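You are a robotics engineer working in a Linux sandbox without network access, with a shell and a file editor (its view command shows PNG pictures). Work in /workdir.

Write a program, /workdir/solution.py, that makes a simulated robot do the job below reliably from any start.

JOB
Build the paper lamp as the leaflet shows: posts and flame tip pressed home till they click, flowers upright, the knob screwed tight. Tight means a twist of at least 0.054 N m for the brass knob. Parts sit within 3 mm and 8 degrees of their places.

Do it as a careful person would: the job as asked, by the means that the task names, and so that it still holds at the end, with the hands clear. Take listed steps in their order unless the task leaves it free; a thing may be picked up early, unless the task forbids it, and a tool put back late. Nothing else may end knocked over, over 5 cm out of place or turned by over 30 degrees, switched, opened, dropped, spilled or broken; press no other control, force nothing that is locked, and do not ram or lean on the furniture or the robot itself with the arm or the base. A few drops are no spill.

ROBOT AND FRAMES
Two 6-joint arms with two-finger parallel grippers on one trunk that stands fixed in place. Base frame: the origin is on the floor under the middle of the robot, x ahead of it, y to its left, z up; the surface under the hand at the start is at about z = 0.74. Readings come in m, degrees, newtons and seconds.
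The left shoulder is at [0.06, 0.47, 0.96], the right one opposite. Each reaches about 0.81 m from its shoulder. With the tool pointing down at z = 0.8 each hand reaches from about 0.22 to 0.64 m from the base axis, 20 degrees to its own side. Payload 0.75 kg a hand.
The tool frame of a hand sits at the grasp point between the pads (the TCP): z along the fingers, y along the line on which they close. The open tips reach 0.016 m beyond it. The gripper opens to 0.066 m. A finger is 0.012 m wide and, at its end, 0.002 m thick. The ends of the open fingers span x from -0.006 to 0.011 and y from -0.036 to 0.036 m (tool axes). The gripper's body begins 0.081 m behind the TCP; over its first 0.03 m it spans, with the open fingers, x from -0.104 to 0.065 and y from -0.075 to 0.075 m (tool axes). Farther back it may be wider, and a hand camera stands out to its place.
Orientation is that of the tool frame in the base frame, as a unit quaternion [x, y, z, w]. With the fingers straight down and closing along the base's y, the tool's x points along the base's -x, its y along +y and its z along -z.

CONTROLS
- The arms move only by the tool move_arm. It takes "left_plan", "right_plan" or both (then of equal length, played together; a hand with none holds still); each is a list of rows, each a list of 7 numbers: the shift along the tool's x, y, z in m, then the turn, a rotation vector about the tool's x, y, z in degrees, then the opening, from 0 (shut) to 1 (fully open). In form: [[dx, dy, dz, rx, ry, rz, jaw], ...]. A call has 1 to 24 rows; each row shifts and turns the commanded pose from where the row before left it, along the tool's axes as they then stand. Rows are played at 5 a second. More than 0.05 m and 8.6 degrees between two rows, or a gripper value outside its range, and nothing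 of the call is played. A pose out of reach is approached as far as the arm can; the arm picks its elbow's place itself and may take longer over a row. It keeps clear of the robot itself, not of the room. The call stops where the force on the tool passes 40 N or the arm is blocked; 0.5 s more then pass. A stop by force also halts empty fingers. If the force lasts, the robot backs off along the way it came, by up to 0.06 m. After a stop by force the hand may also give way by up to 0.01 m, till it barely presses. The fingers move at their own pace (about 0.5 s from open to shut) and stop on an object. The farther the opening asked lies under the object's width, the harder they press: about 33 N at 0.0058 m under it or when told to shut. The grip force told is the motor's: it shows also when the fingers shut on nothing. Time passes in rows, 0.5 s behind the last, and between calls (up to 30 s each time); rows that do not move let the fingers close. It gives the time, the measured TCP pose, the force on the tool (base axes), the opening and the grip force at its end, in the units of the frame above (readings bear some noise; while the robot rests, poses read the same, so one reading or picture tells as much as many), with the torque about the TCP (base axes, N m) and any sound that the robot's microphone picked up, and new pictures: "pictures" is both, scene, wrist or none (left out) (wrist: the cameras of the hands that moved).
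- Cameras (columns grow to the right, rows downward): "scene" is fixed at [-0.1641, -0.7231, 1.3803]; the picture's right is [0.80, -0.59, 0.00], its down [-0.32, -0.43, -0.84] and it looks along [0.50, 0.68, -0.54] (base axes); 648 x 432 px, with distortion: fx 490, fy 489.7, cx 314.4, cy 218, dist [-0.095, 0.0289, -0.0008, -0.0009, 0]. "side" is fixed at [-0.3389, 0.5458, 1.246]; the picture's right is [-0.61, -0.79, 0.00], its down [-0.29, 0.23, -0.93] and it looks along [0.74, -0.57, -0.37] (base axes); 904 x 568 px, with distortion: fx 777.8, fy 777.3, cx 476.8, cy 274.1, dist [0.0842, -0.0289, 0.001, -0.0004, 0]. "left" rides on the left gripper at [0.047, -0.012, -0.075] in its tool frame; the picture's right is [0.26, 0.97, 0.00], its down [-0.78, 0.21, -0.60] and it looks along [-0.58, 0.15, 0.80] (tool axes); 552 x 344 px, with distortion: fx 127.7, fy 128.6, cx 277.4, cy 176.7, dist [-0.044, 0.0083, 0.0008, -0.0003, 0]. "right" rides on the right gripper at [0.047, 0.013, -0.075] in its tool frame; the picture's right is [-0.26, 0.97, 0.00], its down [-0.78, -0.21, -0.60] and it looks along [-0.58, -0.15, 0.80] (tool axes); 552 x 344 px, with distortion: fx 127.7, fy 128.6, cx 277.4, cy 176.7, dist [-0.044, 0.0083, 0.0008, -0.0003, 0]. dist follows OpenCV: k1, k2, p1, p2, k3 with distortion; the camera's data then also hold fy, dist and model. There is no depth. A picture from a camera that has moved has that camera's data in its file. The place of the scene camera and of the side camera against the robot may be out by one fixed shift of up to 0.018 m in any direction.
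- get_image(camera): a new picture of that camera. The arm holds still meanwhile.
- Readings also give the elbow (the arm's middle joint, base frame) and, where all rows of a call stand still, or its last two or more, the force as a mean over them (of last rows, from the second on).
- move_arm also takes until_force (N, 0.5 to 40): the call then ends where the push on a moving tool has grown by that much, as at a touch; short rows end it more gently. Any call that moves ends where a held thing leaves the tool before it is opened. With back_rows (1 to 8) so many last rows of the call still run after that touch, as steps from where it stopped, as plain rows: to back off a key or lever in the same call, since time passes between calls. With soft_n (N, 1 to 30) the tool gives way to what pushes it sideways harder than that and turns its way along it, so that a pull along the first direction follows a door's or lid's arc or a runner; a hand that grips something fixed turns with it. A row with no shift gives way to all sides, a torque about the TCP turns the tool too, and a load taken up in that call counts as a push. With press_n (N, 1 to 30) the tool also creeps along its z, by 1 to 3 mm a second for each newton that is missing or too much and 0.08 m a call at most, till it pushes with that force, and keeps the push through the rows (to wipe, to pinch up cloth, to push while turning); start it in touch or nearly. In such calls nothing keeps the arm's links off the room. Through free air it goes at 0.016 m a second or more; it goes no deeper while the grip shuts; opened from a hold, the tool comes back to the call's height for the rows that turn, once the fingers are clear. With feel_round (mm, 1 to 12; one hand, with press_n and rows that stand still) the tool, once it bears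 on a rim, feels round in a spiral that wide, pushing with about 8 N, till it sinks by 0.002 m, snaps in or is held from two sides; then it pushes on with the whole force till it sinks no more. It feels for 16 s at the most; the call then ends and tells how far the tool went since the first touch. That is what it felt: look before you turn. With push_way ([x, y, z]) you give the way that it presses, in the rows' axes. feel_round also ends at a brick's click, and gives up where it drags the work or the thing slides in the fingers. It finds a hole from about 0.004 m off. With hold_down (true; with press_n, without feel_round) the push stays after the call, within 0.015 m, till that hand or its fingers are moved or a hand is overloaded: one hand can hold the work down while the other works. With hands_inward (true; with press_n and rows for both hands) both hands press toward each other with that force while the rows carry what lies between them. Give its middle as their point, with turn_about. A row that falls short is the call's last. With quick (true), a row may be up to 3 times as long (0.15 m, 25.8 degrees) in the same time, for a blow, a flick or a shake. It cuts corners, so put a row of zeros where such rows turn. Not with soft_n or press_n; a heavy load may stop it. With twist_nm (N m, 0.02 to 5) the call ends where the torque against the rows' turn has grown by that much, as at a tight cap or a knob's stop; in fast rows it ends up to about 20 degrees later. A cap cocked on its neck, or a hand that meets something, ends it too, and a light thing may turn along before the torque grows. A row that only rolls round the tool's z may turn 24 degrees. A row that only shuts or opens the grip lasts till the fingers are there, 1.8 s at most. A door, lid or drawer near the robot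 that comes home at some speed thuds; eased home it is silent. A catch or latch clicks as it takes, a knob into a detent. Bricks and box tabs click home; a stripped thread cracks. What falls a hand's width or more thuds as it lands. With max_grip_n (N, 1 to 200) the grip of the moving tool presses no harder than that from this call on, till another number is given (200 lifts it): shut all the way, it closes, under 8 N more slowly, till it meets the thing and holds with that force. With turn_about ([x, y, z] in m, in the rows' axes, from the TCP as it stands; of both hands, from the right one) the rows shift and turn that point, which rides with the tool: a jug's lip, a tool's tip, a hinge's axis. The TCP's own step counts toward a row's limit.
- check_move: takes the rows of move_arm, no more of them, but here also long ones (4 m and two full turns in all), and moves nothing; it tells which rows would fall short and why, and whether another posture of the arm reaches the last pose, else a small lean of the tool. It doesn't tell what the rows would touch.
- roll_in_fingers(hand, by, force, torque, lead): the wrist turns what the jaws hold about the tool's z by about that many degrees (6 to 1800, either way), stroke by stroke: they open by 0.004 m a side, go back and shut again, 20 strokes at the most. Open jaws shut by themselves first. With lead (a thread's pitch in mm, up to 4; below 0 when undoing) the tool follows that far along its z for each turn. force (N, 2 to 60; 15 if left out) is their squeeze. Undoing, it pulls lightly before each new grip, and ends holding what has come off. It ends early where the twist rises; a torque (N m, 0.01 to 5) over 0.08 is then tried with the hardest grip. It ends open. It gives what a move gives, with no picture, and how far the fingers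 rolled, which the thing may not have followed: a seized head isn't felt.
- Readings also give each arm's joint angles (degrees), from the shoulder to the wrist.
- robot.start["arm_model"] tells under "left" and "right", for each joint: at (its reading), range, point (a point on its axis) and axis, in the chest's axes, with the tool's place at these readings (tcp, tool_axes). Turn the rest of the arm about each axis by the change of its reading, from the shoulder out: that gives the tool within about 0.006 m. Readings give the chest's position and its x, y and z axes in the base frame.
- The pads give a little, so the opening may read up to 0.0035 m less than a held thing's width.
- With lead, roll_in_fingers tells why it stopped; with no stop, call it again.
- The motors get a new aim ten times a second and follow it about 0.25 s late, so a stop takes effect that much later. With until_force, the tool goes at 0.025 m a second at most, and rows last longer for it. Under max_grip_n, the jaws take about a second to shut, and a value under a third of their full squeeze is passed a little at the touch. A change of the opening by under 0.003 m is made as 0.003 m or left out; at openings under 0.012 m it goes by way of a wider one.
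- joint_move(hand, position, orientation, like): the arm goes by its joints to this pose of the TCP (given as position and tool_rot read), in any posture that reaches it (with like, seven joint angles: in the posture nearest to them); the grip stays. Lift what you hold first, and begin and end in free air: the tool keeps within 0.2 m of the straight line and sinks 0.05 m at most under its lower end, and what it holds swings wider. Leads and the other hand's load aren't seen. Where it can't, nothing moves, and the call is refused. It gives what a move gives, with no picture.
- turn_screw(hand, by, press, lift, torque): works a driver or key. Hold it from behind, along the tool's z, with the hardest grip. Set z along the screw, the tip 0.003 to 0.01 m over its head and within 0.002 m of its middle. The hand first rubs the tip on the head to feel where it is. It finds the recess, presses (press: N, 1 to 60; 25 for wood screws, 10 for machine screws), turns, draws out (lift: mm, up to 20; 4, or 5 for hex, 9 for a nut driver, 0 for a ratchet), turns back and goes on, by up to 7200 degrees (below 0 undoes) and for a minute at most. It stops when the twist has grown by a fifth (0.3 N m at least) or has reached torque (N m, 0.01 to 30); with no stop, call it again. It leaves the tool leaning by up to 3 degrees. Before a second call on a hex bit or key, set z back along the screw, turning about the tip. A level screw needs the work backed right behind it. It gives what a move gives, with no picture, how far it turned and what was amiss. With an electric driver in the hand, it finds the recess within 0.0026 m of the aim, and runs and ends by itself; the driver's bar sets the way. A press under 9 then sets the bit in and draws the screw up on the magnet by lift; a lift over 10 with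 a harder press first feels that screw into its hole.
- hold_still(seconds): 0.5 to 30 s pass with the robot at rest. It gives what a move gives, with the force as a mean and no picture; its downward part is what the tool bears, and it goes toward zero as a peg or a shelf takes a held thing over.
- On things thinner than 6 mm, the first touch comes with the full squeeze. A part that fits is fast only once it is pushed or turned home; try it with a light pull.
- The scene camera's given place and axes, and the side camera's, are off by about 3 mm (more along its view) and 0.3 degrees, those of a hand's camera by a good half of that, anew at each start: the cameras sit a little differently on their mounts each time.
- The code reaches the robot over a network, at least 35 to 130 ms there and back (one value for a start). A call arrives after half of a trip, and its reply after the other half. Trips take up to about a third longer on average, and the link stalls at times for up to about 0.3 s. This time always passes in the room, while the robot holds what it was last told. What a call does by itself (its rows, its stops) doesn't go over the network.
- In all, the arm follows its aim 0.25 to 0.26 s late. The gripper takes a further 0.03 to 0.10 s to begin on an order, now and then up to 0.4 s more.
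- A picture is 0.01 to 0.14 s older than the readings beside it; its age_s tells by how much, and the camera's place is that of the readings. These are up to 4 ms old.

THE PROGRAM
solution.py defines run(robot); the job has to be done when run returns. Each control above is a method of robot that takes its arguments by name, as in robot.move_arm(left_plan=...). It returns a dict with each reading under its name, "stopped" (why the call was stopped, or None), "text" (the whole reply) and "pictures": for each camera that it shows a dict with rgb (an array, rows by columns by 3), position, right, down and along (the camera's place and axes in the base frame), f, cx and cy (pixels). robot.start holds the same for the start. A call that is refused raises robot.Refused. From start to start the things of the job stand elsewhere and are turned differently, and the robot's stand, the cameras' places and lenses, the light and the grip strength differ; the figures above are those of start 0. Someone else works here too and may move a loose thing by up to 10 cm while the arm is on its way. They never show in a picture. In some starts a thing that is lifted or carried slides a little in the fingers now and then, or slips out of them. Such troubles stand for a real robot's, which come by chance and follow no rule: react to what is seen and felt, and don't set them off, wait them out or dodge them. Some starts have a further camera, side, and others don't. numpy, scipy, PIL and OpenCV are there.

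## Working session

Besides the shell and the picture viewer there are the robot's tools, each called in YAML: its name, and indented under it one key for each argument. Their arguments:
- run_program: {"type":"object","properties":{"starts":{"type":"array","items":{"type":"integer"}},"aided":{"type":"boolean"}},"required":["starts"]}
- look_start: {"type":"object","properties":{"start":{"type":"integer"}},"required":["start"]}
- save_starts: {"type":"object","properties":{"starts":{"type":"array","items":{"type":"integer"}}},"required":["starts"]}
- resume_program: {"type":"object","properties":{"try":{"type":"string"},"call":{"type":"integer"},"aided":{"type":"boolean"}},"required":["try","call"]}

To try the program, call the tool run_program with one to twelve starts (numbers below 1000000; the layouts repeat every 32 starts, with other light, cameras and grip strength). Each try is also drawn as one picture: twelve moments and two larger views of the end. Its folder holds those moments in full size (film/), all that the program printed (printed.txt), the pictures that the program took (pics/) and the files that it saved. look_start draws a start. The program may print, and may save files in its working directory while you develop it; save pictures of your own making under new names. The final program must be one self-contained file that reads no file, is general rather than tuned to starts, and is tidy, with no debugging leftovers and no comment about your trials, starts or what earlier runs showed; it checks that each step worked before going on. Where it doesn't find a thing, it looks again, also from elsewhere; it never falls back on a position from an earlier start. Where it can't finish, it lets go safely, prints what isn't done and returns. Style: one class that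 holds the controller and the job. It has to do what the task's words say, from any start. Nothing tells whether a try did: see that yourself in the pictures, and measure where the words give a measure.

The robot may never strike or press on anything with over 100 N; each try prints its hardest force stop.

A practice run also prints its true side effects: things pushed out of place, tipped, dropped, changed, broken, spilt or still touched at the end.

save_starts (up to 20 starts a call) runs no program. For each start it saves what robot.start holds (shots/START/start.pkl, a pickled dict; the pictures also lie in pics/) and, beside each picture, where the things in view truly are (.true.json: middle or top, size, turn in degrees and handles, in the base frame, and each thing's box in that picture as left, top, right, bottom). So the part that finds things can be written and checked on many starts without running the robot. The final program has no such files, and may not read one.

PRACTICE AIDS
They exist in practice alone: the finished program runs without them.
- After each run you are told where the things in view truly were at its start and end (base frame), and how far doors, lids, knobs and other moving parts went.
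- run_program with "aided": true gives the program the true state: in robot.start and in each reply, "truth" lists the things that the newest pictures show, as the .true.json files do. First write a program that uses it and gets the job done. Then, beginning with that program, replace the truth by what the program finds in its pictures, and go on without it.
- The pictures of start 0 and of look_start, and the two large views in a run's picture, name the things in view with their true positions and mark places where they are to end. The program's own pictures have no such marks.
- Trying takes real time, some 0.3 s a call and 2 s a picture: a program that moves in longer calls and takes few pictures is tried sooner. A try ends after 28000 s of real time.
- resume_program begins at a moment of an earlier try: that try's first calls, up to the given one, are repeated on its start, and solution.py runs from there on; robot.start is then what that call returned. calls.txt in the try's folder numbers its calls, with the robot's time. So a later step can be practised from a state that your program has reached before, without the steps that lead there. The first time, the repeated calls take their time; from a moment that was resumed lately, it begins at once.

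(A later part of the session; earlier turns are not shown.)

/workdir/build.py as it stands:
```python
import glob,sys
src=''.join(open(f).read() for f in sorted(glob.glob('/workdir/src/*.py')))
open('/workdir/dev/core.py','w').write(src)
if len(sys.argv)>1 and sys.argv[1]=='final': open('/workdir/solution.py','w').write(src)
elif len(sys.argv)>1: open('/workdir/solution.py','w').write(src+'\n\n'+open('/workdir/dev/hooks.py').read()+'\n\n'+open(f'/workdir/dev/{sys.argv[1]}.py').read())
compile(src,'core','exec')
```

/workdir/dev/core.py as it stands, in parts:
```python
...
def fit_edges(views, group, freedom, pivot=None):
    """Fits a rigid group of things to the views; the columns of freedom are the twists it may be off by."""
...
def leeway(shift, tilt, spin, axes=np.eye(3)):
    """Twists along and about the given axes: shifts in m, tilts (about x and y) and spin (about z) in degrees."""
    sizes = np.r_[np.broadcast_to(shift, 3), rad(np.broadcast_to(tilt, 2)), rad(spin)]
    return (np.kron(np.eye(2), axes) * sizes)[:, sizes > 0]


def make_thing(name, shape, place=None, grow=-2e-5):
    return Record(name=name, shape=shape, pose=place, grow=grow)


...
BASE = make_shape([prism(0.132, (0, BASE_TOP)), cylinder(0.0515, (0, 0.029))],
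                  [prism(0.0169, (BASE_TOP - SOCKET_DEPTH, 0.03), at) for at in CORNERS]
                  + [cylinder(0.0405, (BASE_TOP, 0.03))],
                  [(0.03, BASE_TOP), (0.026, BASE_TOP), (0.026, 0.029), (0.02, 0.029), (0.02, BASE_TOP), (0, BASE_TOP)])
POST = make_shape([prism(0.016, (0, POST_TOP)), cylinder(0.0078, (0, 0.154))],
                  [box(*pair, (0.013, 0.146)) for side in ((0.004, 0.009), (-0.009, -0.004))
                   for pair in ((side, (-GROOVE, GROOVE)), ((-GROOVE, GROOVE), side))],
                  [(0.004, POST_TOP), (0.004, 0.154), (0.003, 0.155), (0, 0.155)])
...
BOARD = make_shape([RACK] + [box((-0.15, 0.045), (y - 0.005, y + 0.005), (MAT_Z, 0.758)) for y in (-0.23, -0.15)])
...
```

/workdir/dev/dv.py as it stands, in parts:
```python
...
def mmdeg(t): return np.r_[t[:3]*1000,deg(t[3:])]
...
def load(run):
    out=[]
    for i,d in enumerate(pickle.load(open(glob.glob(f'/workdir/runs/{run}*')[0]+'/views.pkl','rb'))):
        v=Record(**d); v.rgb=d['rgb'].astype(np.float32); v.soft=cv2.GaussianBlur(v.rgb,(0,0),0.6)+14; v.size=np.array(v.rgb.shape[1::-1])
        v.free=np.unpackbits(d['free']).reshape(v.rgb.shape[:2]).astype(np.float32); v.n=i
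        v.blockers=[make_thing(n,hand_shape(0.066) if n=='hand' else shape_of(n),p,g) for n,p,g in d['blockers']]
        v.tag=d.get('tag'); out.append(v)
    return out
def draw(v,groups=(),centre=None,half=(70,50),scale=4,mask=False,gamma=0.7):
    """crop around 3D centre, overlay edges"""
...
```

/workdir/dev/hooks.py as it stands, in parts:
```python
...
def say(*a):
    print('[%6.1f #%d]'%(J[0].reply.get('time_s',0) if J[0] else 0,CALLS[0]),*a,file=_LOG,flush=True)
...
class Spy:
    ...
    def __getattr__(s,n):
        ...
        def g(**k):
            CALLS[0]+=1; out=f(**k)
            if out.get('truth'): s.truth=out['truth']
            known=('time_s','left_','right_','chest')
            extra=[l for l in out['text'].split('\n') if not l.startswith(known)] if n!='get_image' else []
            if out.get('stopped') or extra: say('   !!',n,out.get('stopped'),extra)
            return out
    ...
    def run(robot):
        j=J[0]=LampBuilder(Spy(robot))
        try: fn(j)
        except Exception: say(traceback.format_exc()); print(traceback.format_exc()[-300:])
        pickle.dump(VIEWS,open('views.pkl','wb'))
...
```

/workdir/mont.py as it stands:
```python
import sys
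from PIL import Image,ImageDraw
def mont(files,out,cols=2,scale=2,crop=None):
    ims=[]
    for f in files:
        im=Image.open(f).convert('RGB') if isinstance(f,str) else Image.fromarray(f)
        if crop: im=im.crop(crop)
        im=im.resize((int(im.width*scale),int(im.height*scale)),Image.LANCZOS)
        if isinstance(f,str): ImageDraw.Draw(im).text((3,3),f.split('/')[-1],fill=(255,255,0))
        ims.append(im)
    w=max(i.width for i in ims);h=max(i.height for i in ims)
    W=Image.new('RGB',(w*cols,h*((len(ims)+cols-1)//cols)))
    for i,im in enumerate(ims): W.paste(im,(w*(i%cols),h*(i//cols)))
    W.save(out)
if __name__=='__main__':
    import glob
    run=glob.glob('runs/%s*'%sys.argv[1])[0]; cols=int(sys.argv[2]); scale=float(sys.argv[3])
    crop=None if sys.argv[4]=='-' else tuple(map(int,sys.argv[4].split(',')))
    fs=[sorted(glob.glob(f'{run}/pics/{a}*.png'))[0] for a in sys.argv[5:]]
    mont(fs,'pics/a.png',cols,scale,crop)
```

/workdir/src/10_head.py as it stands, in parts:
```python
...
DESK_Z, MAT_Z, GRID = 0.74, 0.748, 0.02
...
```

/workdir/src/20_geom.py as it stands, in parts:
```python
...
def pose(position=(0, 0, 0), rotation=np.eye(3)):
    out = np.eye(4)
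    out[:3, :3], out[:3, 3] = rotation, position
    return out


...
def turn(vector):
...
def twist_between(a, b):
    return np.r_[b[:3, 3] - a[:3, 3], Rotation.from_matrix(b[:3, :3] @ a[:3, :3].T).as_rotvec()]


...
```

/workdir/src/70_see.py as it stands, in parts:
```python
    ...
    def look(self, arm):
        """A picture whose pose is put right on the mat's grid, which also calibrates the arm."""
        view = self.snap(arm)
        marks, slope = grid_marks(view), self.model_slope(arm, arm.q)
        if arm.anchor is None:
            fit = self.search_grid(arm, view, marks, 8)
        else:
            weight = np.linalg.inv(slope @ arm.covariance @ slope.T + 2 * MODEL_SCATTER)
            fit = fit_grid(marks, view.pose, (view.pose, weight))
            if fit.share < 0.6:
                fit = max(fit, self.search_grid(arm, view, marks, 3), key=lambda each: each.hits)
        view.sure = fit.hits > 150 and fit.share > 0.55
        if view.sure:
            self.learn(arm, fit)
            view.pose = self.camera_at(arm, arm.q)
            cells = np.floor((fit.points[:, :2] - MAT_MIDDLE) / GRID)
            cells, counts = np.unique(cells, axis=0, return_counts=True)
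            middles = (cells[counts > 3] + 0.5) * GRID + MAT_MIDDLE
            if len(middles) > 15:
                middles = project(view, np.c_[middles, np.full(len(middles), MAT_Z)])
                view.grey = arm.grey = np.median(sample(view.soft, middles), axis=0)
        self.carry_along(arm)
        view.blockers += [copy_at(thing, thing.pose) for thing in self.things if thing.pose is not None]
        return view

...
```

View /workdir/pics/a.png

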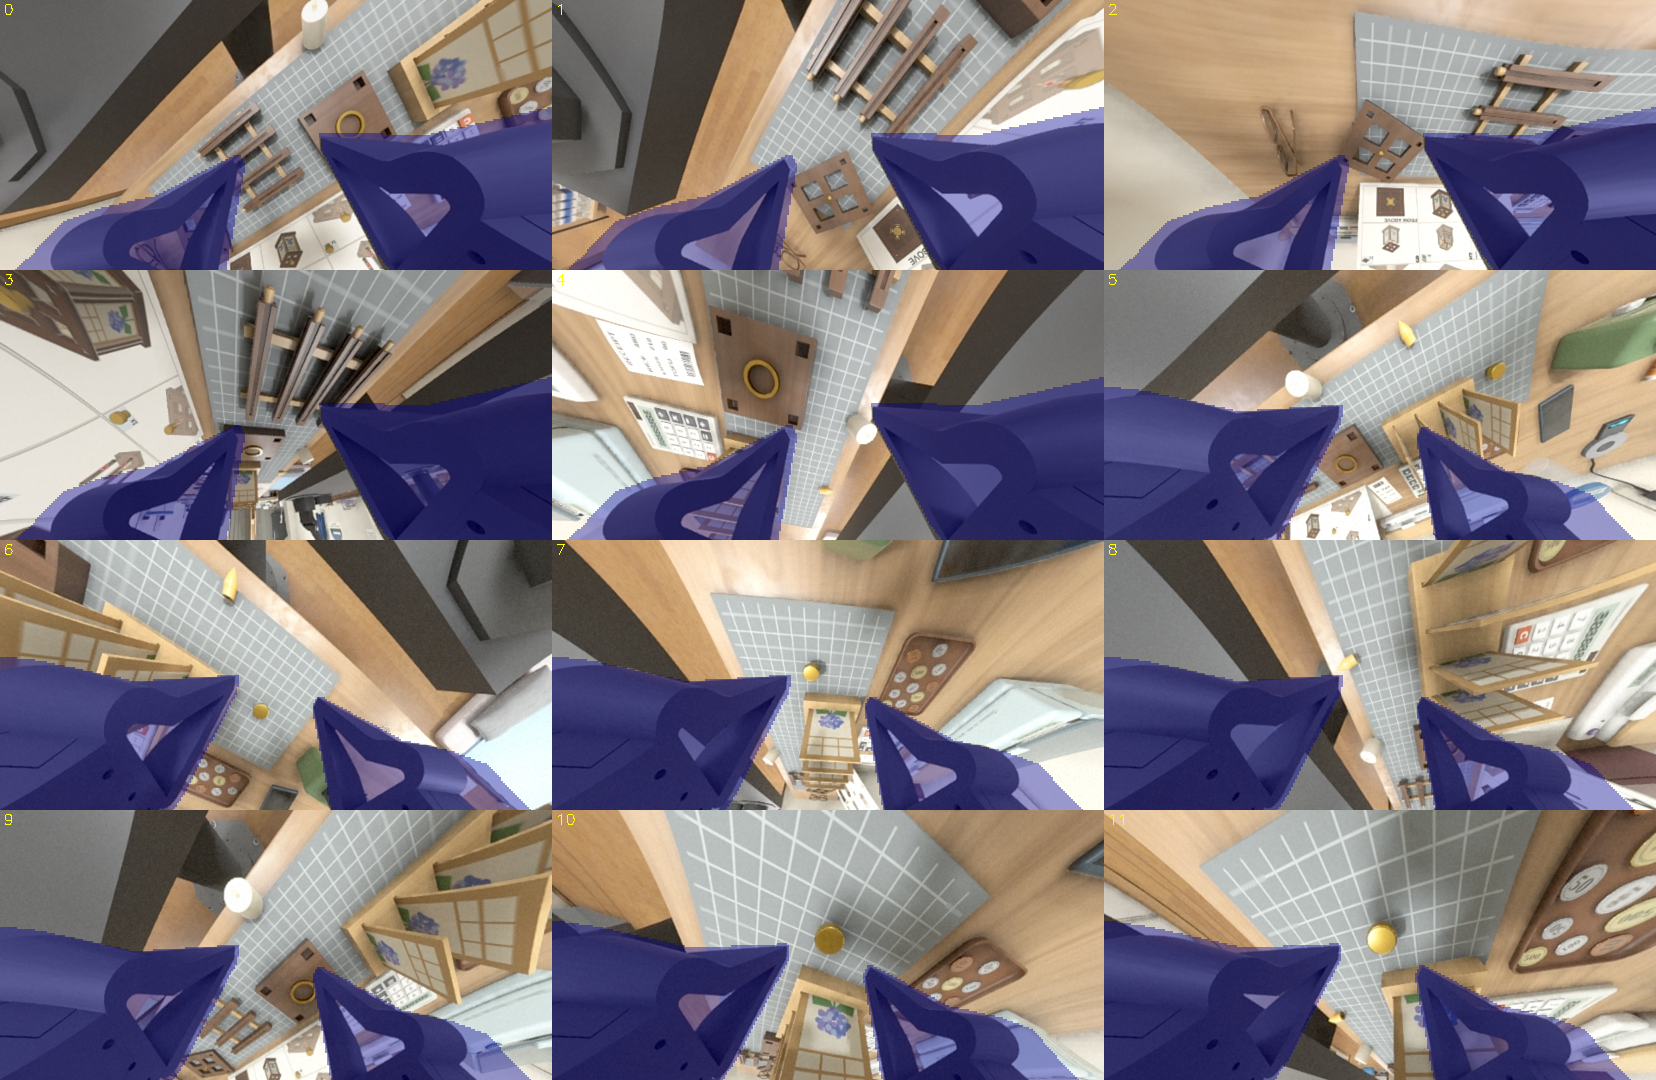

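```bash
cd /workdir && sed -i "s/known=('time_s','left_','right_','chest')/known=('time_s','left_','right_','chest','left joints allow','right joints allow')/" dev/hooks.py && cat > dev/t24.py <<'EOF'
from dv import *
V=load('010_start0');W=load('010_start9')
def tp(v,n): return np.array([t for t in v.truth if t['name']==n][0]['centre'])-v.B
ims=[]
for v in V[10:16]+V[19:22]+W[13:22]:
    if v.tag in('pane','ring'): continue
    ims.append(draw(v,[],tp(V[0] if any(v is a for a in V) else W[0],v.tag),(36,32),4))
print(len(ims))
mont(ims,'pics/a.png',6,1)
EOF
python3 dev/t24.py
```

```text
15
```

View /workdir/pics/a.png

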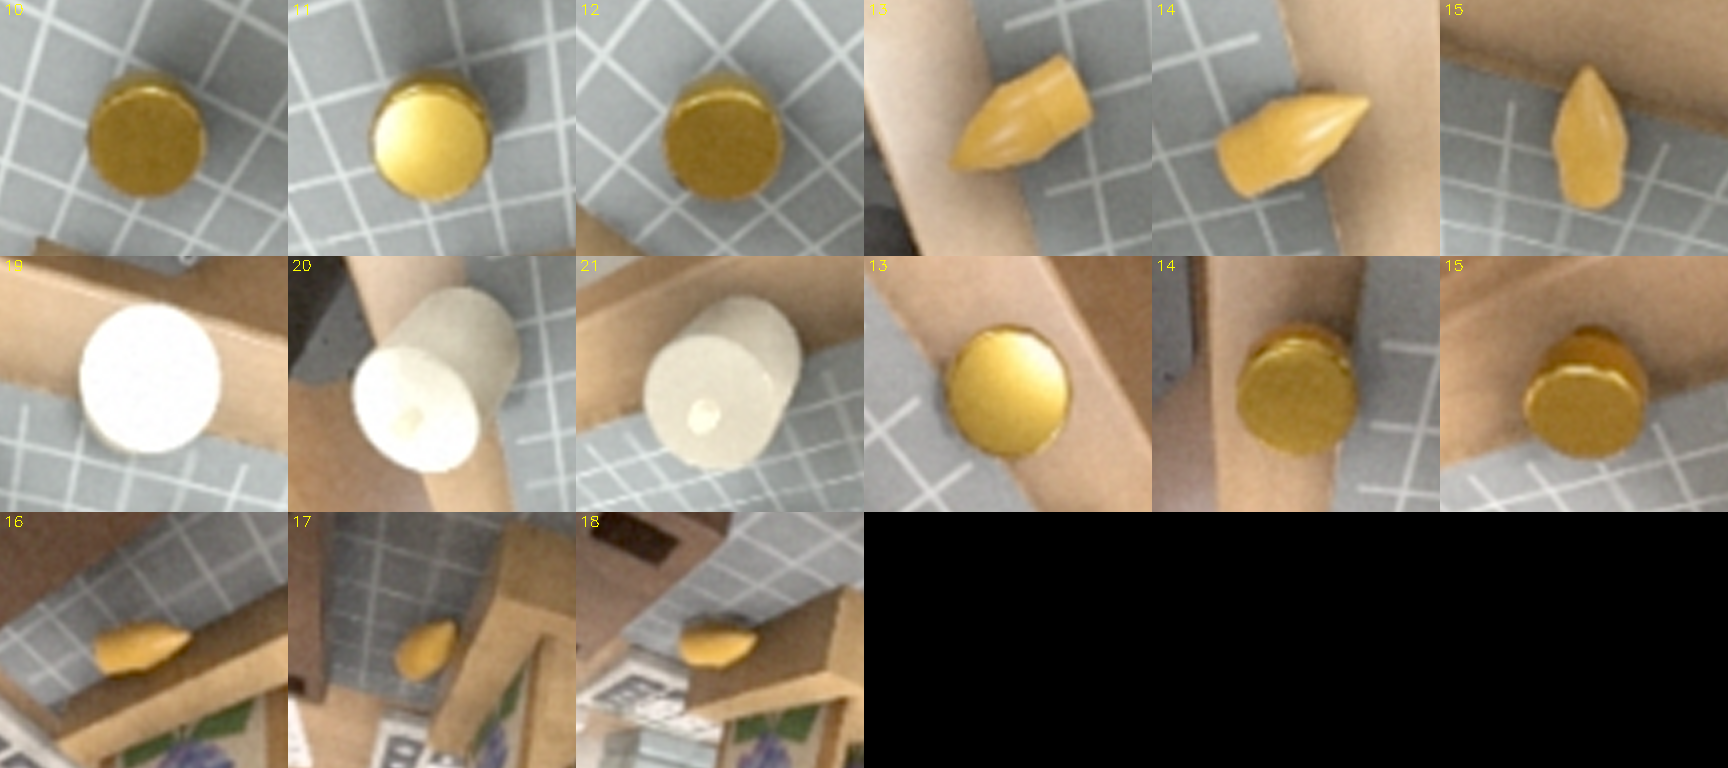

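```bash
cd /workdir && cat > dev/t25.py <<'EOF'
from dv import *
V=load('010_start0')
ims=[]
base=make_thing('base',BASE,pose([0,0,MAT_Z])); t=time.time()
f=fit_edges(V[22:28],[base],leeway([.003,.003,0.0005],0,1)); print(mmdeg(twist_between(base.pose,f.pose)),f.quality,f.count,time.time()-t); base.pose=f.pose
post=make_thing('post1',POST,pose([-0.077,-0.1115,0.766],turn(X*np.pi/2)))
f=fit_edges(V[28:34],[post],leeway([.002,.002,0.001],1,1)); print(mmdeg(twist_between(post.pose,f.pose)),f.quality,f.count); post.pose=f.pose
for v,c,g in [(V[25],(-.05,-.05,.77),base),(V[26],(-.05,-.05,.77),base),(V[23],(0,0,.777),base),(V[28],(-.077,-.12,.77),post),(V[29],(-.077,-.12,.77),post),(V[30],(-.077,-.12,.77),post),(V[31],(-.077,-.255,.77),post),(V[32],(-.077,-.255,.77),post),(V[33],(-.077,-.255,.77),post)]:
    ims+=[draw(v,[],c,(30,30),5),draw(v,[[g]],c,(30,30),5)]
mont(ims,'pics/a.png',6,1)
EOF
python3 dev/t25.py
```

```text
[ 0.66  0.31 -0.57  0.00  0.00 -0.07] 0.6827038308245308 2486 0.20522832870483398
[ 0.28 -1.63  0.46 -0.25 -0.40 -0.08] 0.7620248969095442 1884
```

View /workdir/pics/a.png

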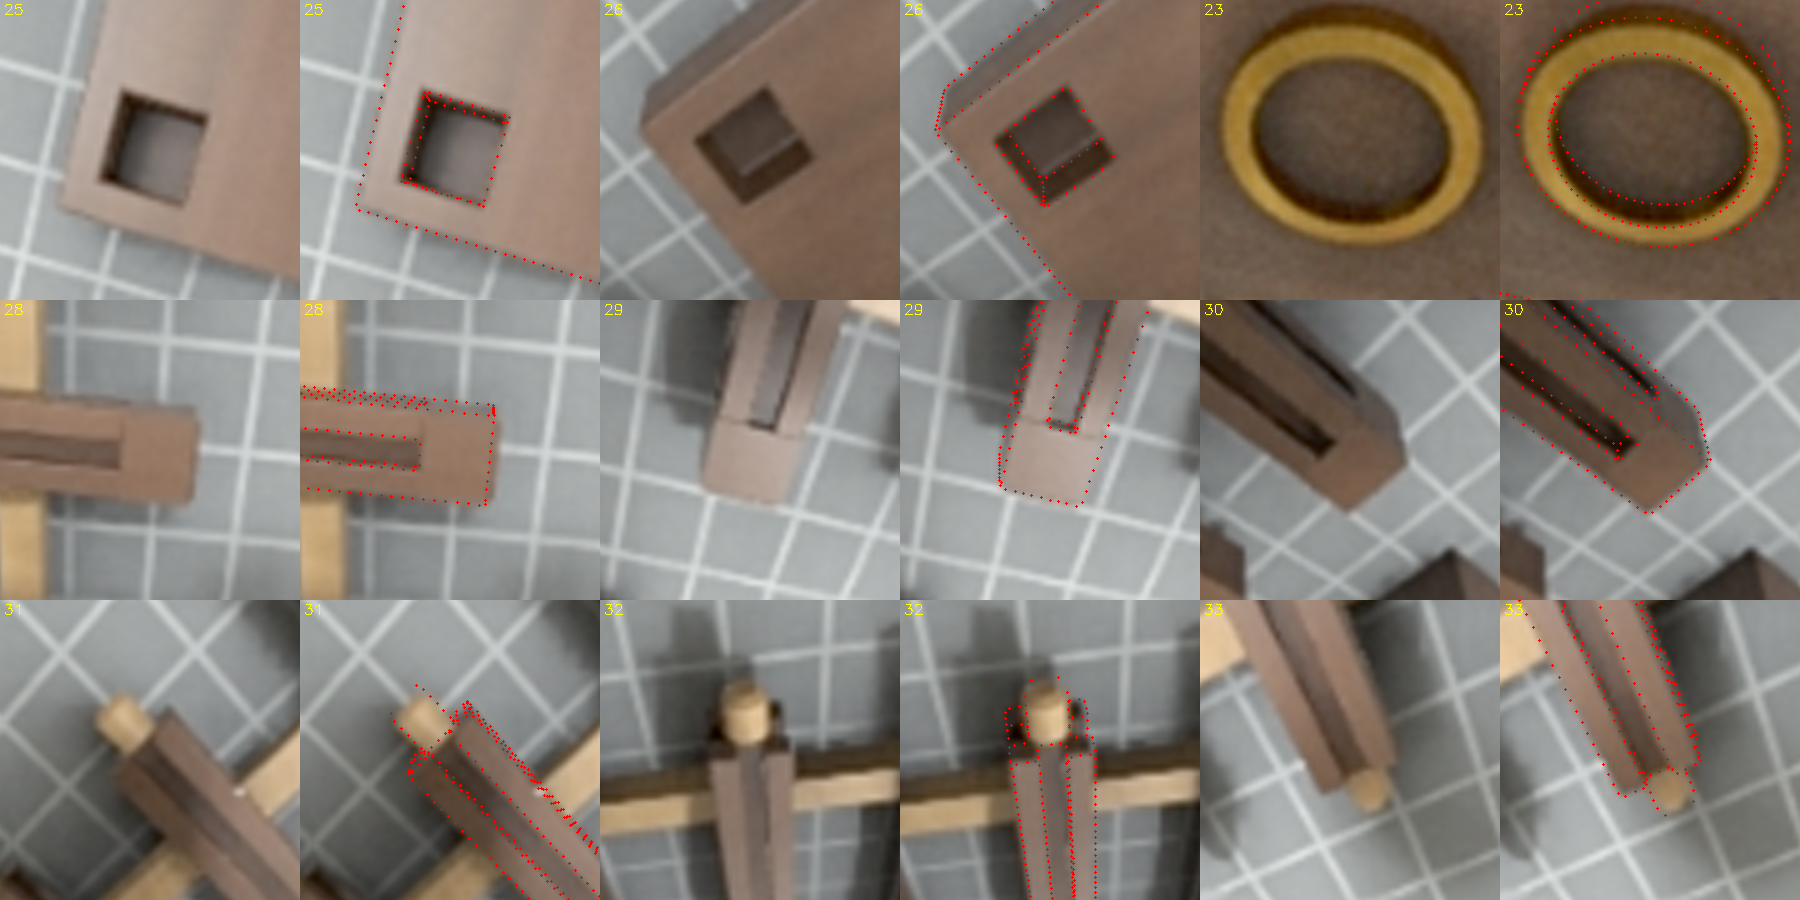

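```bash
cd /workdir && sed -i 's/fit = self.search_grid(arm, view, marks, 8)/fit = self.search_grid(arm, view, marks, 11)/' src/70_see.py && python3 build.py e4
```

```text
(no output)
```

run_program:
  starts: [4,19,1,12,13,16]
  aided: true

```text
start 4: the program ran to its end; ended at 135 s after 78 calls; force stops 0; side effects: none; picture: runs/011_start4/film.png
truly, at the start (base frame, m): battery candle middle [0.37, -0.089, 0.773], turned 82.0 degrees; paper pane middle [0.485, -0.015, 0.815], turned 0.0 degrees; paper pane middle [0.485, 0.033, 0.815], turned 0.0 degrees; paper pane middle [0.485, 0.081, 0.815], turned 0.0 degrees; paper pane middle [0.485, 0.129, 0.815], turned 0.0 degrees; lattice lid middle [0.443, -0.585, 0.758], turned 73.0 degrees; flame tip middle [0.294, 0.135, 0.749], turned 146.0 degrees; grooved post middle [0.345, -0.339, 0.766], turned -150.0 degrees; grooved post middle [0.393, -0.339, 0.766], turned -150.0 degrees; grooved post middle [0.441, -0.339, 0.766], turned -150.0 degrees; grooved post middle [0.489, -0.339, 0.766], turned -150.0 degrees; brass knob middle [0.305, 0.177, 0.752], turned 45.0 degrees; lamp base middle [0.47, -0.15, 0.762], turned -90.0 degrees; grey craft board middle [0.435, -0.15, 0.758], turned -90.0 degrees; lamp leaflet middle [0.669, -0.397, 0.873], turned -91.0 degrees; calculator plus button middle [0.591, -0.041, 0.756], slid to -0.0 (shut 0.0, open 0.002)
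truly, at the end (base frame, m): battery candle middle [0.37, -0.089, 0.773], turned 82.0 degrees; paper pane middle [0.485, -0.015, 0.815], turned 0.0 degrees; paper pane middle [0.485, 0.033, 0.815], turned 0.0 degrees; paper pane middle [0.485, 0.081, 0.815], turned 0.0 degrees; paper pane middle [0.485, 0.129, 0.815], turned 0.0 degrees; lattice lid middle [0.443, -0.585, 0.758], turned 73.0 degrees; flame tip middle [0.294, 0.135, 0.749], turned 146.0 degrees; grooved post middle [0.345, -0.339, 0.766], turned -150.0 degrees; grooved post middle [0.393, -0.339, 0.766], turned -150.0 degrees; grooved post middle [0.441, -0.339, 0.766], turned -150.0 degrees; grooved post middle [0.489, -0.339, 0.766], turned -150.0 degrees; brass knob middle [0.305, 0.177, 0.752], turned 45.0 degrees; wind-up radio crank middle [0.493, 0.434, 0.839], turned to -0.0 degrees (shut 0.0, open 360.0); bunch of keys middle [0.379, 0.452, 0.743], turned -21.0 degrees; wind-up radio mode switch middle [0.458, 0.446, 0.771], slid to 0.0 (shut 0.0, open 0.016); wind-up radio middle [0.493, 0.467, 0.782], turned -91.0 degrees
truly, parts that move: calculator plus button slides from 0 (shut) to 2 (open) mm: -0 at the start, -0 to -0 on the way, -0 at the end; wind-up radio crank turns from 0 (shut) to 360 (open) degrees: -0 at the start, -0 to -0 on the way, -0 at the end; right pencil drawer slides from 0 (shut) to 300 (open) mm: 0 at the start, 0 to 0 on the way, 0 at the end; spares drawer slides from 0 (shut) to 95 (open) mm: 0 at the start, 0 to 0 on the way, 0 at the end; wind-up radio mode switch slides from 0 (shut) to 16 (open) mm: 0 at the start, 0 to 0 on the way, 0 at the end; calculator clear button slides from 0 (shut) to 2 (open) mm: -0 at the start, -0 to -0 on the way, -0 at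 the end; calculator zero button slides from 0 (shut) to 2 (open) mm: -0 at the start, -0 to -0 on the way, -0 at the end; left pencil drawer slides from 0 (shut) to 300 (open) mm: 0 at the start, 0 to 0 on the way, 0 at the end

start 19: the program ran to its end; ended at 141 s after 82 calls; force stops 0; side effects: none; picture: runs/011_start19/film.png
truly, at the start (base frame, m): battery candle middle [0.284, 0.119, 0.773], turned -171.0 degrees; paper pane middle [0.435, 0.035, 0.815], turned 0.0 degrees; paper pane middle [0.435, 0.083, 0.815], turned 0.0 degrees; paper pane middle [0.435, 0.131, 0.815], turned 0.0 degrees; paper pane middle [0.435, 0.179, 0.815], turned 0.0 degrees; lattice lid middle [0.358, -0.533, 0.758], turned 151.0 degrees; flame tip middle [0.418, 0.245, 0.757], turned 54.0 degrees; grooved post middle [0.295, -0.289, 0.766], turned -139.0 degrees; grooved post middle [0.343, -0.289, 0.766], turned -139.0 degrees; grooved post middle [0.391, -0.289, 0.766], turned -139.0 degrees; grooved post middle [0.439, -0.289, 0.766], turned -139.0 degrees; brass knob middle [0.313, 0.248, 0.759], turned 162.0 degrees; lamp base middle [0.42, -0.1, 0.762], turned -90.0 degrees; grey craft board middle [0.385, -0.1, 0.758], turned -90.0 degrees; calculator equals button middle [0.541, 0.036, 0.756], slid to -0.0 (shut 0.0, open 0.002); calculator minus button middle [0.566, 0.009, 0.756], slid to -0.0 (shut 0.0, open 0.002)
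truly, at the end (base frame, m): battery candle middle [0.342, 0.179, 0.773], turned -161.0 degrees; paper pane middle [0.435, 0.035, 0.815], turned 0.0 degrees; paper pane middle [0.435, 0.083, 0.815], turned 0.0 degrees; paper pane middle [0.435, 0.131, 0.815], turned 0.0 degrees; paper pane middle [0.435, 0.179, 0.815], turned 0.0 degrees; lattice lid middle [0.358, -0.533, 0.758], turned 151.0 degrees; flame tip middle [0.422, 0.243, 0.757], turned -24.0 degrees; grooved post middle [0.295, -0.289, 0.766], turned -141.0 degrees; grooved post middle [0.343, -0.289, 0.766], turned -141.0 degrees; grooved post middle [0.391, -0.289, 0.766], turned -141.0 degrees; grooved post middle [0.439, -0.289, 0.766], turned -141.0 degrees; brass knob middle [0.313, 0.248, 0.759], turned 162.0 degrees; wind-up radio crank middle [0.461, 0.48, 0.839], turned to -0.0 degrees (shut 0.0, open 360.0); bunch of keys middle [0.31, 0.51, 0.743], turned -9.0 degrees; wind-up radio mode switch middle [0.425, 0.485, 0.771], slid to 0.0 (shut 0.0, open 0.016); wind-up radio middle [0.456, 0.513, 0.782], turned -81.0 degrees
truly, parts that move: calculator equals button slides from 0 (shut) to 2 (open) mm: -0 at the start, -0 to -0 on the way, -0 at the end; calculator minus button slides from 0 (shut) to 2 (open) mm: -0 at the start, -0 to -0 on the way, -0 at the end; wind-up radio crank turns from 0 (shut) to 360 (open) degrees: -0 at the start, -0 to -0 on the way, -0 at the end; spares drawer slides from 0 (shut) to 95 (open) mm: 0 at the start, 0 to 0 on the way, 0 at the end; calculator plus button slides from 0 (shut) to 2 (open) mm: -0 at the start, -0 to -0 on the way, -0 at the end; washers drawer slides from 0 (shut) to 95 (open) mm: 0 at the start, 0 to 0 on the way, 0 at the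 end; calculator zero button slides from 0 (shut) to 2 (open) mm: -0 at the start, -0 to -0 on the way, -0 at the end; calculator clear button slides from 0 (shut) to 2 (open) mm: -0 at the start, -0 to -0 on the way, -0 at the end

start 1: the program ran to its end; ended at 137 s after 78 calls; force stops 0; side effects: none; picture: runs/011_start1/film.png
truly, at the start (base frame, m): battery candle middle [0.449, 0.113, 0.773], turned 136.0 degrees; paper pane middle [0.585, 0.035, 0.815], turned 0.0 degrees; paper pane middle [0.585, 0.083, 0.815], turned 0.0 degrees; paper pane middle [0.585, 0.131, 0.815], turned 0.0 degrees; paper pane middle [0.585, 0.179, 0.815], turned 0.0 degrees; lattice lid middle [0.508, -0.478, 0.758], turned -44.0 degrees; flame tip middle [0.396, -0.149, 0.749], turned 162.0 degrees; grooved post middle [0.445, -0.289, 0.766], turned -137.0 degrees; grooved post middle [0.493, -0.289, 0.766], turned -137.0 degrees; grooved post middle [0.541, -0.289, 0.766], turned -137.0 degrees; grooved post middle [0.589, -0.289, 0.766], turned -137.0 degrees; brass knob middle [0.424, 0.254, 0.759], turned -125.0 degrees; lamp base middle [0.57, -0.1, 0.762], turned -90.0 degrees; grey craft board middle [0.535, -0.1, 0.758], turned -90.0 degrees; bunch of keys middle [0.499, 0.429, 0.743], turned 22.0 degrees; wind-up radio crank middle [0.616, 0.407, 0.839], turned to -0.0 degrees (shut 0.0, open 360.0)
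truly, at the end (base frame, m): battery candle middle [0.449, 0.113, 0.773], turned 136.0 degrees; paper pane middle [0.585, 0.035, 0.815], turned 0.0 degrees; paper pane middle [0.585, 0.083, 0.815], turned 0.0 degrees; paper pane middle [0.585, 0.131, 0.815], turned 0.0 degrees; paper pane middle [0.585, 0.179, 0.815], turned 0.0 degrees; lattice lid middle [0.508, -0.478, 0.758], turned -44.0 degrees; flame tip middle [0.396, -0.149, 0.749], turned 162.0 degrees; grooved post middle [0.445, -0.289, 0.766], turned -137.0 degrees; grooved post middle [0.493, -0.289, 0.766], turned -137.0 degrees; grooved post middle [0.541, -0.289, 0.766], turned -137.0 degrees; grooved post middle [0.589, -0.289, 0.766], turned -137.0 degrees; brass knob middle [0.424, 0.254, 0.759], turned -125.0 degrees; bunch of keys middle [0.499, 0.429, 0.743], turned 22.0 degrees; wind-up radio crank middle [0.616, 0.407, 0.839], turned to -0.0 degrees (shut 0.0, open 360.0); wind-up radio mode switch middle [0.58, 0.409, 0.771], slid to 0.0 (shut 0.0, open 0.016)
truly, parts that move: wind-up radio crank turns from 0 (shut) to 360 (open) degrees: -0 at the start, -0 to -0 on the way, -0 at the end; right pencil drawer slides from 0 (shut) to 300 (open) mm: 0 at the start, 0 to 0 on the way, 0 at the end; top desk drawer slides from 0 (shut) to 364 (open) mm: 0 at the start, 0 to 0 on the way, 0 at the end; spares drawer slides from 0 (shut) to 95 (open) mm: 0 at the start, 0 to 0 on the way, 0 at the end; calculator equals button slides from 0 (shut) to 2 (open) mm: -0 at the start, -0 to -0 on the way, -0 at the end; calculator plus button slides from 0 (shut) to 2 (open) mm: -0 at the start, -0 to -0 on the way, -0 at the end; wind-up radio mode switch slides from 0 (shut) to 16 (open) mm: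 0 at the start, 0 to 0 on the way, 0 at the end; calculator clear button slides from 0 (shut) to 2 (open) mm: -0 at the start, -0 to -0 on the way, -0 at the end

start 12: the program ran to its end; ended at 149 s after 80 calls; force stops 0; side effects: none; picture: runs/011_start12/film.png
truly, at the start (base frame, m): battery candle middle [0.351, 0.013, 0.77], turned 90.0 degrees; paper pane middle [0.535, 0.035, 0.815], turned 0.0 degrees; paper pane middle [0.535, 0.083, 0.815], turned 0.0 degrees; paper pane middle [0.535, 0.131, 0.815], turned 0.0 degrees; paper pane middle [0.535, 0.179, 0.815], turned 0.0 degrees; lattice lid middle [0.494, -0.534, 0.758], turned 132.0 degrees; flame tip middle [0.42, 0.168, 0.757], turned 61.0 degrees; grooved post middle [0.395, -0.289, 0.766], turned -148.0 degrees; grooved post middle [0.443, -0.289, 0.766], turned -148.0 degrees; grooved post middle [0.491, -0.289, 0.766], turned -148.0 degrees; grooved post middle [0.539, -0.289, 0.766], turned -148.0 degrees; brass knob middle [0.46, 0.22, 0.759], turned -131.0 degrees; grey craft board middle [0.485, -0.1, 0.758], turned -90.0 degrees; wind-up radio crank middle [0.542, 0.403, 0.839], turned to -0.0 degrees (shut 0.0, open 360.0); lamp base middle [0.52, -0.1, 0.762], turned -90.0 degrees; calculator clear button middle [0.641, 0.091, 0.756], slid to -0.0 (shut 0.0, open 0.002)
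truly, at the end (base frame, m): battery candle middle [0.351, 0.013, 0.77], turned 90.0 degrees; paper pane middle [0.535, 0.035, 0.815], turned 0.0 degrees; paper pane middle [0.535, 0.083, 0.815], turned 0.0 degrees; paper pane middle [0.535, 0.131, 0.815], turned 0.0 degrees; paper pane middle [0.535, 0.179, 0.815], turned 0.0 degrees; lattice lid middle [0.494, -0.534, 0.758], turned 132.0 degrees; flame tip middle [0.42, 0.168, 0.757], turned 61.0 degrees; grooved post middle [0.395, -0.289, 0.766], turned -148.0 degrees; grooved post middle [0.443, -0.289, 0.766], turned -148.0 degrees; grooved post middle [0.491, -0.289, 0.766], turned -148.0 degrees; grooved post middle [0.539, -0.289, 0.766], turned -148.0 degrees; brass knob middle [0.46, 0.22, 0.759], turned -131.0 degrees; bunch of keys middle [0.427, 0.474, 0.743], turned 14.0 degrees; wind-up radio crank middle [0.542, 0.403, 0.839], turned to -0.0 degrees (shut 0.0, open 360.0); wind-up radio mode switch middle [0.511, 0.421, 0.771], slid to 0.0 (shut 0.0, open 0.016); wind-up radio middle [0.549, 0.435, 0.782], turned -102.0 degrees
truly, parts that move: wind-up radio crank turns from 0 (shut) to 360 (open) degrees: -0 at the start, -0 to -0 on the way, -0 at the end; calculator clear button slides from 0 (shut) to 2 (open) mm: -0 at the start, -0 to -0 on the way, -0 at the end; calculator plus button slides from 0 (shut) to 2 (open) mm: -0 at the start, -0 to -0 on the way, -0 at the end; spares drawer slides from 0 (shut) to 95 (open) mm: 0 at the start, 0 to 0 on the way, 0 at the end; cash box left dial turns from 0 (shut) to 324 (open) degrees: 0 at the start, 0 to 0 on the way, 0 at the end; calculator equals button slides from 0 (shut) to 2 (open) mm: -0 at the start, -0 to -0 on the way, -0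 at the end; calculator zero button slides from 0 (shut) to 2 (open) mm: -0 at the start, -0 to -0 on the way, -0 at the end; wind-up radio mode switch slides from 0 (shut) to 16 (open) mm: 0 at the start, 0 to 0 on the way, 0 at the end

start 13: the program ran to its end; ended at 144 s after 79 calls; force stops 0; side effects: none; picture: runs/011_start13/film.png
truly, at the start (base frame, m): battery candle middle [0.401, -0.003, 0.773], turned -60.0 degrees; paper pane middle [0.535, 0.185, 0.815], turned 0.0 degrees; paper pane middle [0.535, 0.233, 0.815], turned 0.0 degrees; paper pane middle [0.535, 0.281, 0.815], turned 0.0 degrees; paper pane middle [0.535, 0.329, 0.815], turned 0.0 degrees; lattice lid middle [0.482, -0.368, 0.758], turned -64.0 degrees; flame tip middle [0.421, 0.085, 0.757], turned -50.0 degrees; grooved post middle [0.395, -0.139, 0.766], turned -145.0 degrees; grooved post middle [0.443, -0.139, 0.766], turned -145.0 degrees; grooved post middle [0.491, -0.139, 0.766], turned -145.0 degrees; grooved post middle [0.539, -0.139, 0.766], turned -145.0 degrees; brass knob middle [0.438, 0.406, 0.759], turned -46.0 degrees; grey craft board middle [0.485, 0.05, 0.758], turned -90.0 degrees; lamp base middle [0.52, 0.05, 0.762], turned -90.0 degrees; calculator equals button middle [0.641, 0.187, 0.756], slid to -0.0 (shut 0.0, open 0.002); calculator zero button middle [0.641, 0.214, 0.756], slid to -0.0 (shut 0.0, open 0.002)
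truly, at the end (base frame, m): battery candle middle [0.401, -0.003, 0.773], turned -60.0 degrees; paper pane middle [0.535, 0.185, 0.815], turned 0.0 degrees; paper pane middle [0.535, 0.233, 0.815], turned 0.0 degrees; paper pane middle [0.535, 0.281, 0.815], turned 0.0 degrees; paper pane middle [0.535, 0.329, 0.815], turned 0.0 degrees; lattice lid middle [0.482, -0.368, 0.758], turned -64.0 degrees; flame tip middle [0.421, 0.085, 0.757], turned -50.0 degrees; grooved post middle [0.395, -0.139, 0.766], turned -145.0 degrees; grooved post middle [0.443, -0.139, 0.766], turned -145.0 degrees; grooved post middle [0.491, -0.139, 0.766], turned -145.0 degrees; grooved post middle [0.539, -0.139, 0.766], turned -145.0 degrees; brass knob middle [0.438, 0.406, 0.759], turned -46.0 degrees; washers drawer middle [0.481, -0.654, 1.083], slid to 0.0 (shut 0.0, open 0.095); spares drawer middle [0.481, -0.654, 1.024], slid to 0.0 (shut 0.0, open 0.095); cells drawer middle [0.481, -0.654, 1.142], slid to -0.0 (shut 0.0, open 0.095); folded glasses middle [0.449, -0.56, 0.761], turned 27.0 degrees
truly, parts that move: calculator equals button slides from 0 (shut) to 2 (open) mm: -0 at the start, -0 to -0 on the way, -0 at the end; calculator zero button slides from 0 (shut) to 2 (open) mm: -0 at the start, -0 to -0 on the way, -0 at the end; wind-up radio crank turns from 0 (shut) to 360 (open) degrees: -0 at the start, -0 to -0 on the way, -0 at the end; wind-up radio mode switch slides from 0 (shut) to 16 (open) mm: 0 at the start, 0 to 0 on the way, 0 at the end; right pencil drawer slides from 0 (shut) to 300 (open) mm: 0 at the start, 0 to 0 on the way, 0 at the end; top desk drawer slides from 0 (shut) to 364 (open) mm: 0 at the start, 0 to 0 on the way, 0 at the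 end; spares drawer slides from 0 (shut) to 95 (open) mm: 0 at the start, 0 to 0 on the way, 0 at the end; calculator plus button slides from 0 (shut) to 2 (open) mm: -0 at the start, -0 to -0 on the way, -0 at the end

start 16: the program ran to its end; ended at 137 s after 81 calls; force stops 0; side effects: none; picture: runs/011_start16/film.png
truly, at the start (base frame, m): battery candle middle [0.251, -0.004, 0.769], turned 154.0 degrees; paper pane middle [0.435, 0.185, 0.815], turned 0.0 degrees; paper pane middle [0.435, 0.233, 0.815], turned 0.0 degrees; paper pane middle [0.435, 0.281, 0.815], turned 0.0 degrees; paper pane middle [0.435, 0.329, 0.815], turned 0.0 degrees; lattice lid middle [0.411, -0.391, 0.758], turned 172.0 degrees; flame tip middle [0.31, 0.274, 0.757], turned -34.0 degrees; grooved post middle [0.295, -0.139, 0.766], turned -147.0 degrees; grooved post middle [0.343, -0.139, 0.766], turned -147.0 degrees; grooved post middle [0.391, -0.139, 0.766], turned -147.0 degrees; grooved post middle [0.439, -0.139, 0.766], turned -147.0 degrees; brass knob middle [0.284, 0.128, 0.759], turned -105.0 degrees; lamp base middle [0.42, 0.05, 0.762], turned -90.0 degrees; grey craft board middle [0.385, 0.05, 0.758], turned -90.0 degrees; calculator clear button middle [0.541, 0.241, 0.756], slid to -0.0 (shut 0.0, open 0.002); calculator zero button middle [0.541, 0.214, 0.756], slid to -0.0 (shut 0.0, open 0.002)
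truly, at the end (base frame, m): battery candle middle [0.251, -0.004, 0.769], turned 154.0 degrees; paper pane middle [0.435, 0.185, 0.815], turned 0.0 degrees; paper pane middle [0.435, 0.233, 0.815], turned 0.0 degrees; paper pane middle [0.435, 0.281, 0.815], turned 0.0 degrees; paper pane middle [0.435, 0.329, 0.815], turned 0.0 degrees; lattice lid middle [0.411, -0.391, 0.758], turned 172.0 degrees; flame tip middle [0.31, 0.274, 0.757], turned -34.0 degrees; grooved post middle [0.295, -0.139, 0.766], turned -147.0 degrees; grooved post middle [0.343, -0.139, 0.766], turned -147.0 degrees; grooved post middle [0.391, -0.139, 0.766], turned -147.0 degrees; grooved post middle [0.439, -0.139, 0.766], turned -147.0 degrees; brass knob middle [0.284, 0.128, 0.759], turned -105.0 degrees; washers drawer middle [0.381, -0.654, 1.083], slid to 0.0 (shut 0.0, open 0.095); spares drawer middle [0.381, -0.654, 1.024], slid to 0.0 (shut 0.0, open 0.095); cells drawer middle [0.381, -0.654, 1.142], slid to -0.0 (shut 0.0, open 0.095); fuses drawer middle [0.51, -0.654, 1.083], slid to -0.0 (shut 0.0, open 0.095)
truly, parts that move: calculator clear button slides from 0 (shut) to 2 (open) mm: -0 at the start, -0 to -0 on the way, -0 at the end; calculator zero button slides from 0 (shut) to 2 (open) mm: -0 at the start, -0 to -0 on the way, -0 at the end; wind-up radio crank turns from 0 (shut) to 360 (open) degrees: -0 at the start, -0 to -0 on the way, -0 at the end; calculator plus button slides from 0 (shut) to 2 (open) mm: -0 at the start, -0 to -0 on the way, -0 at the end; cash box middle dial turns from 0 (shut) to 324 (open) degrees: 0 at the start, 0 to 0 on the way, 0 at the end; spares drawer slides from 0 (shut) to 95 (open) mm: 0 at the start, 0 to 0 on the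 way, 0 at the end; calculator equals button slides from 0 (shut) to 2 (open) mm: -0 at the start, -0 to -0 on the way, -0 at the end; washers drawer slides from 0 (shut) to 95 (open) mm: 0 at the start, 0 to 0 on the way, 0 at the end
```

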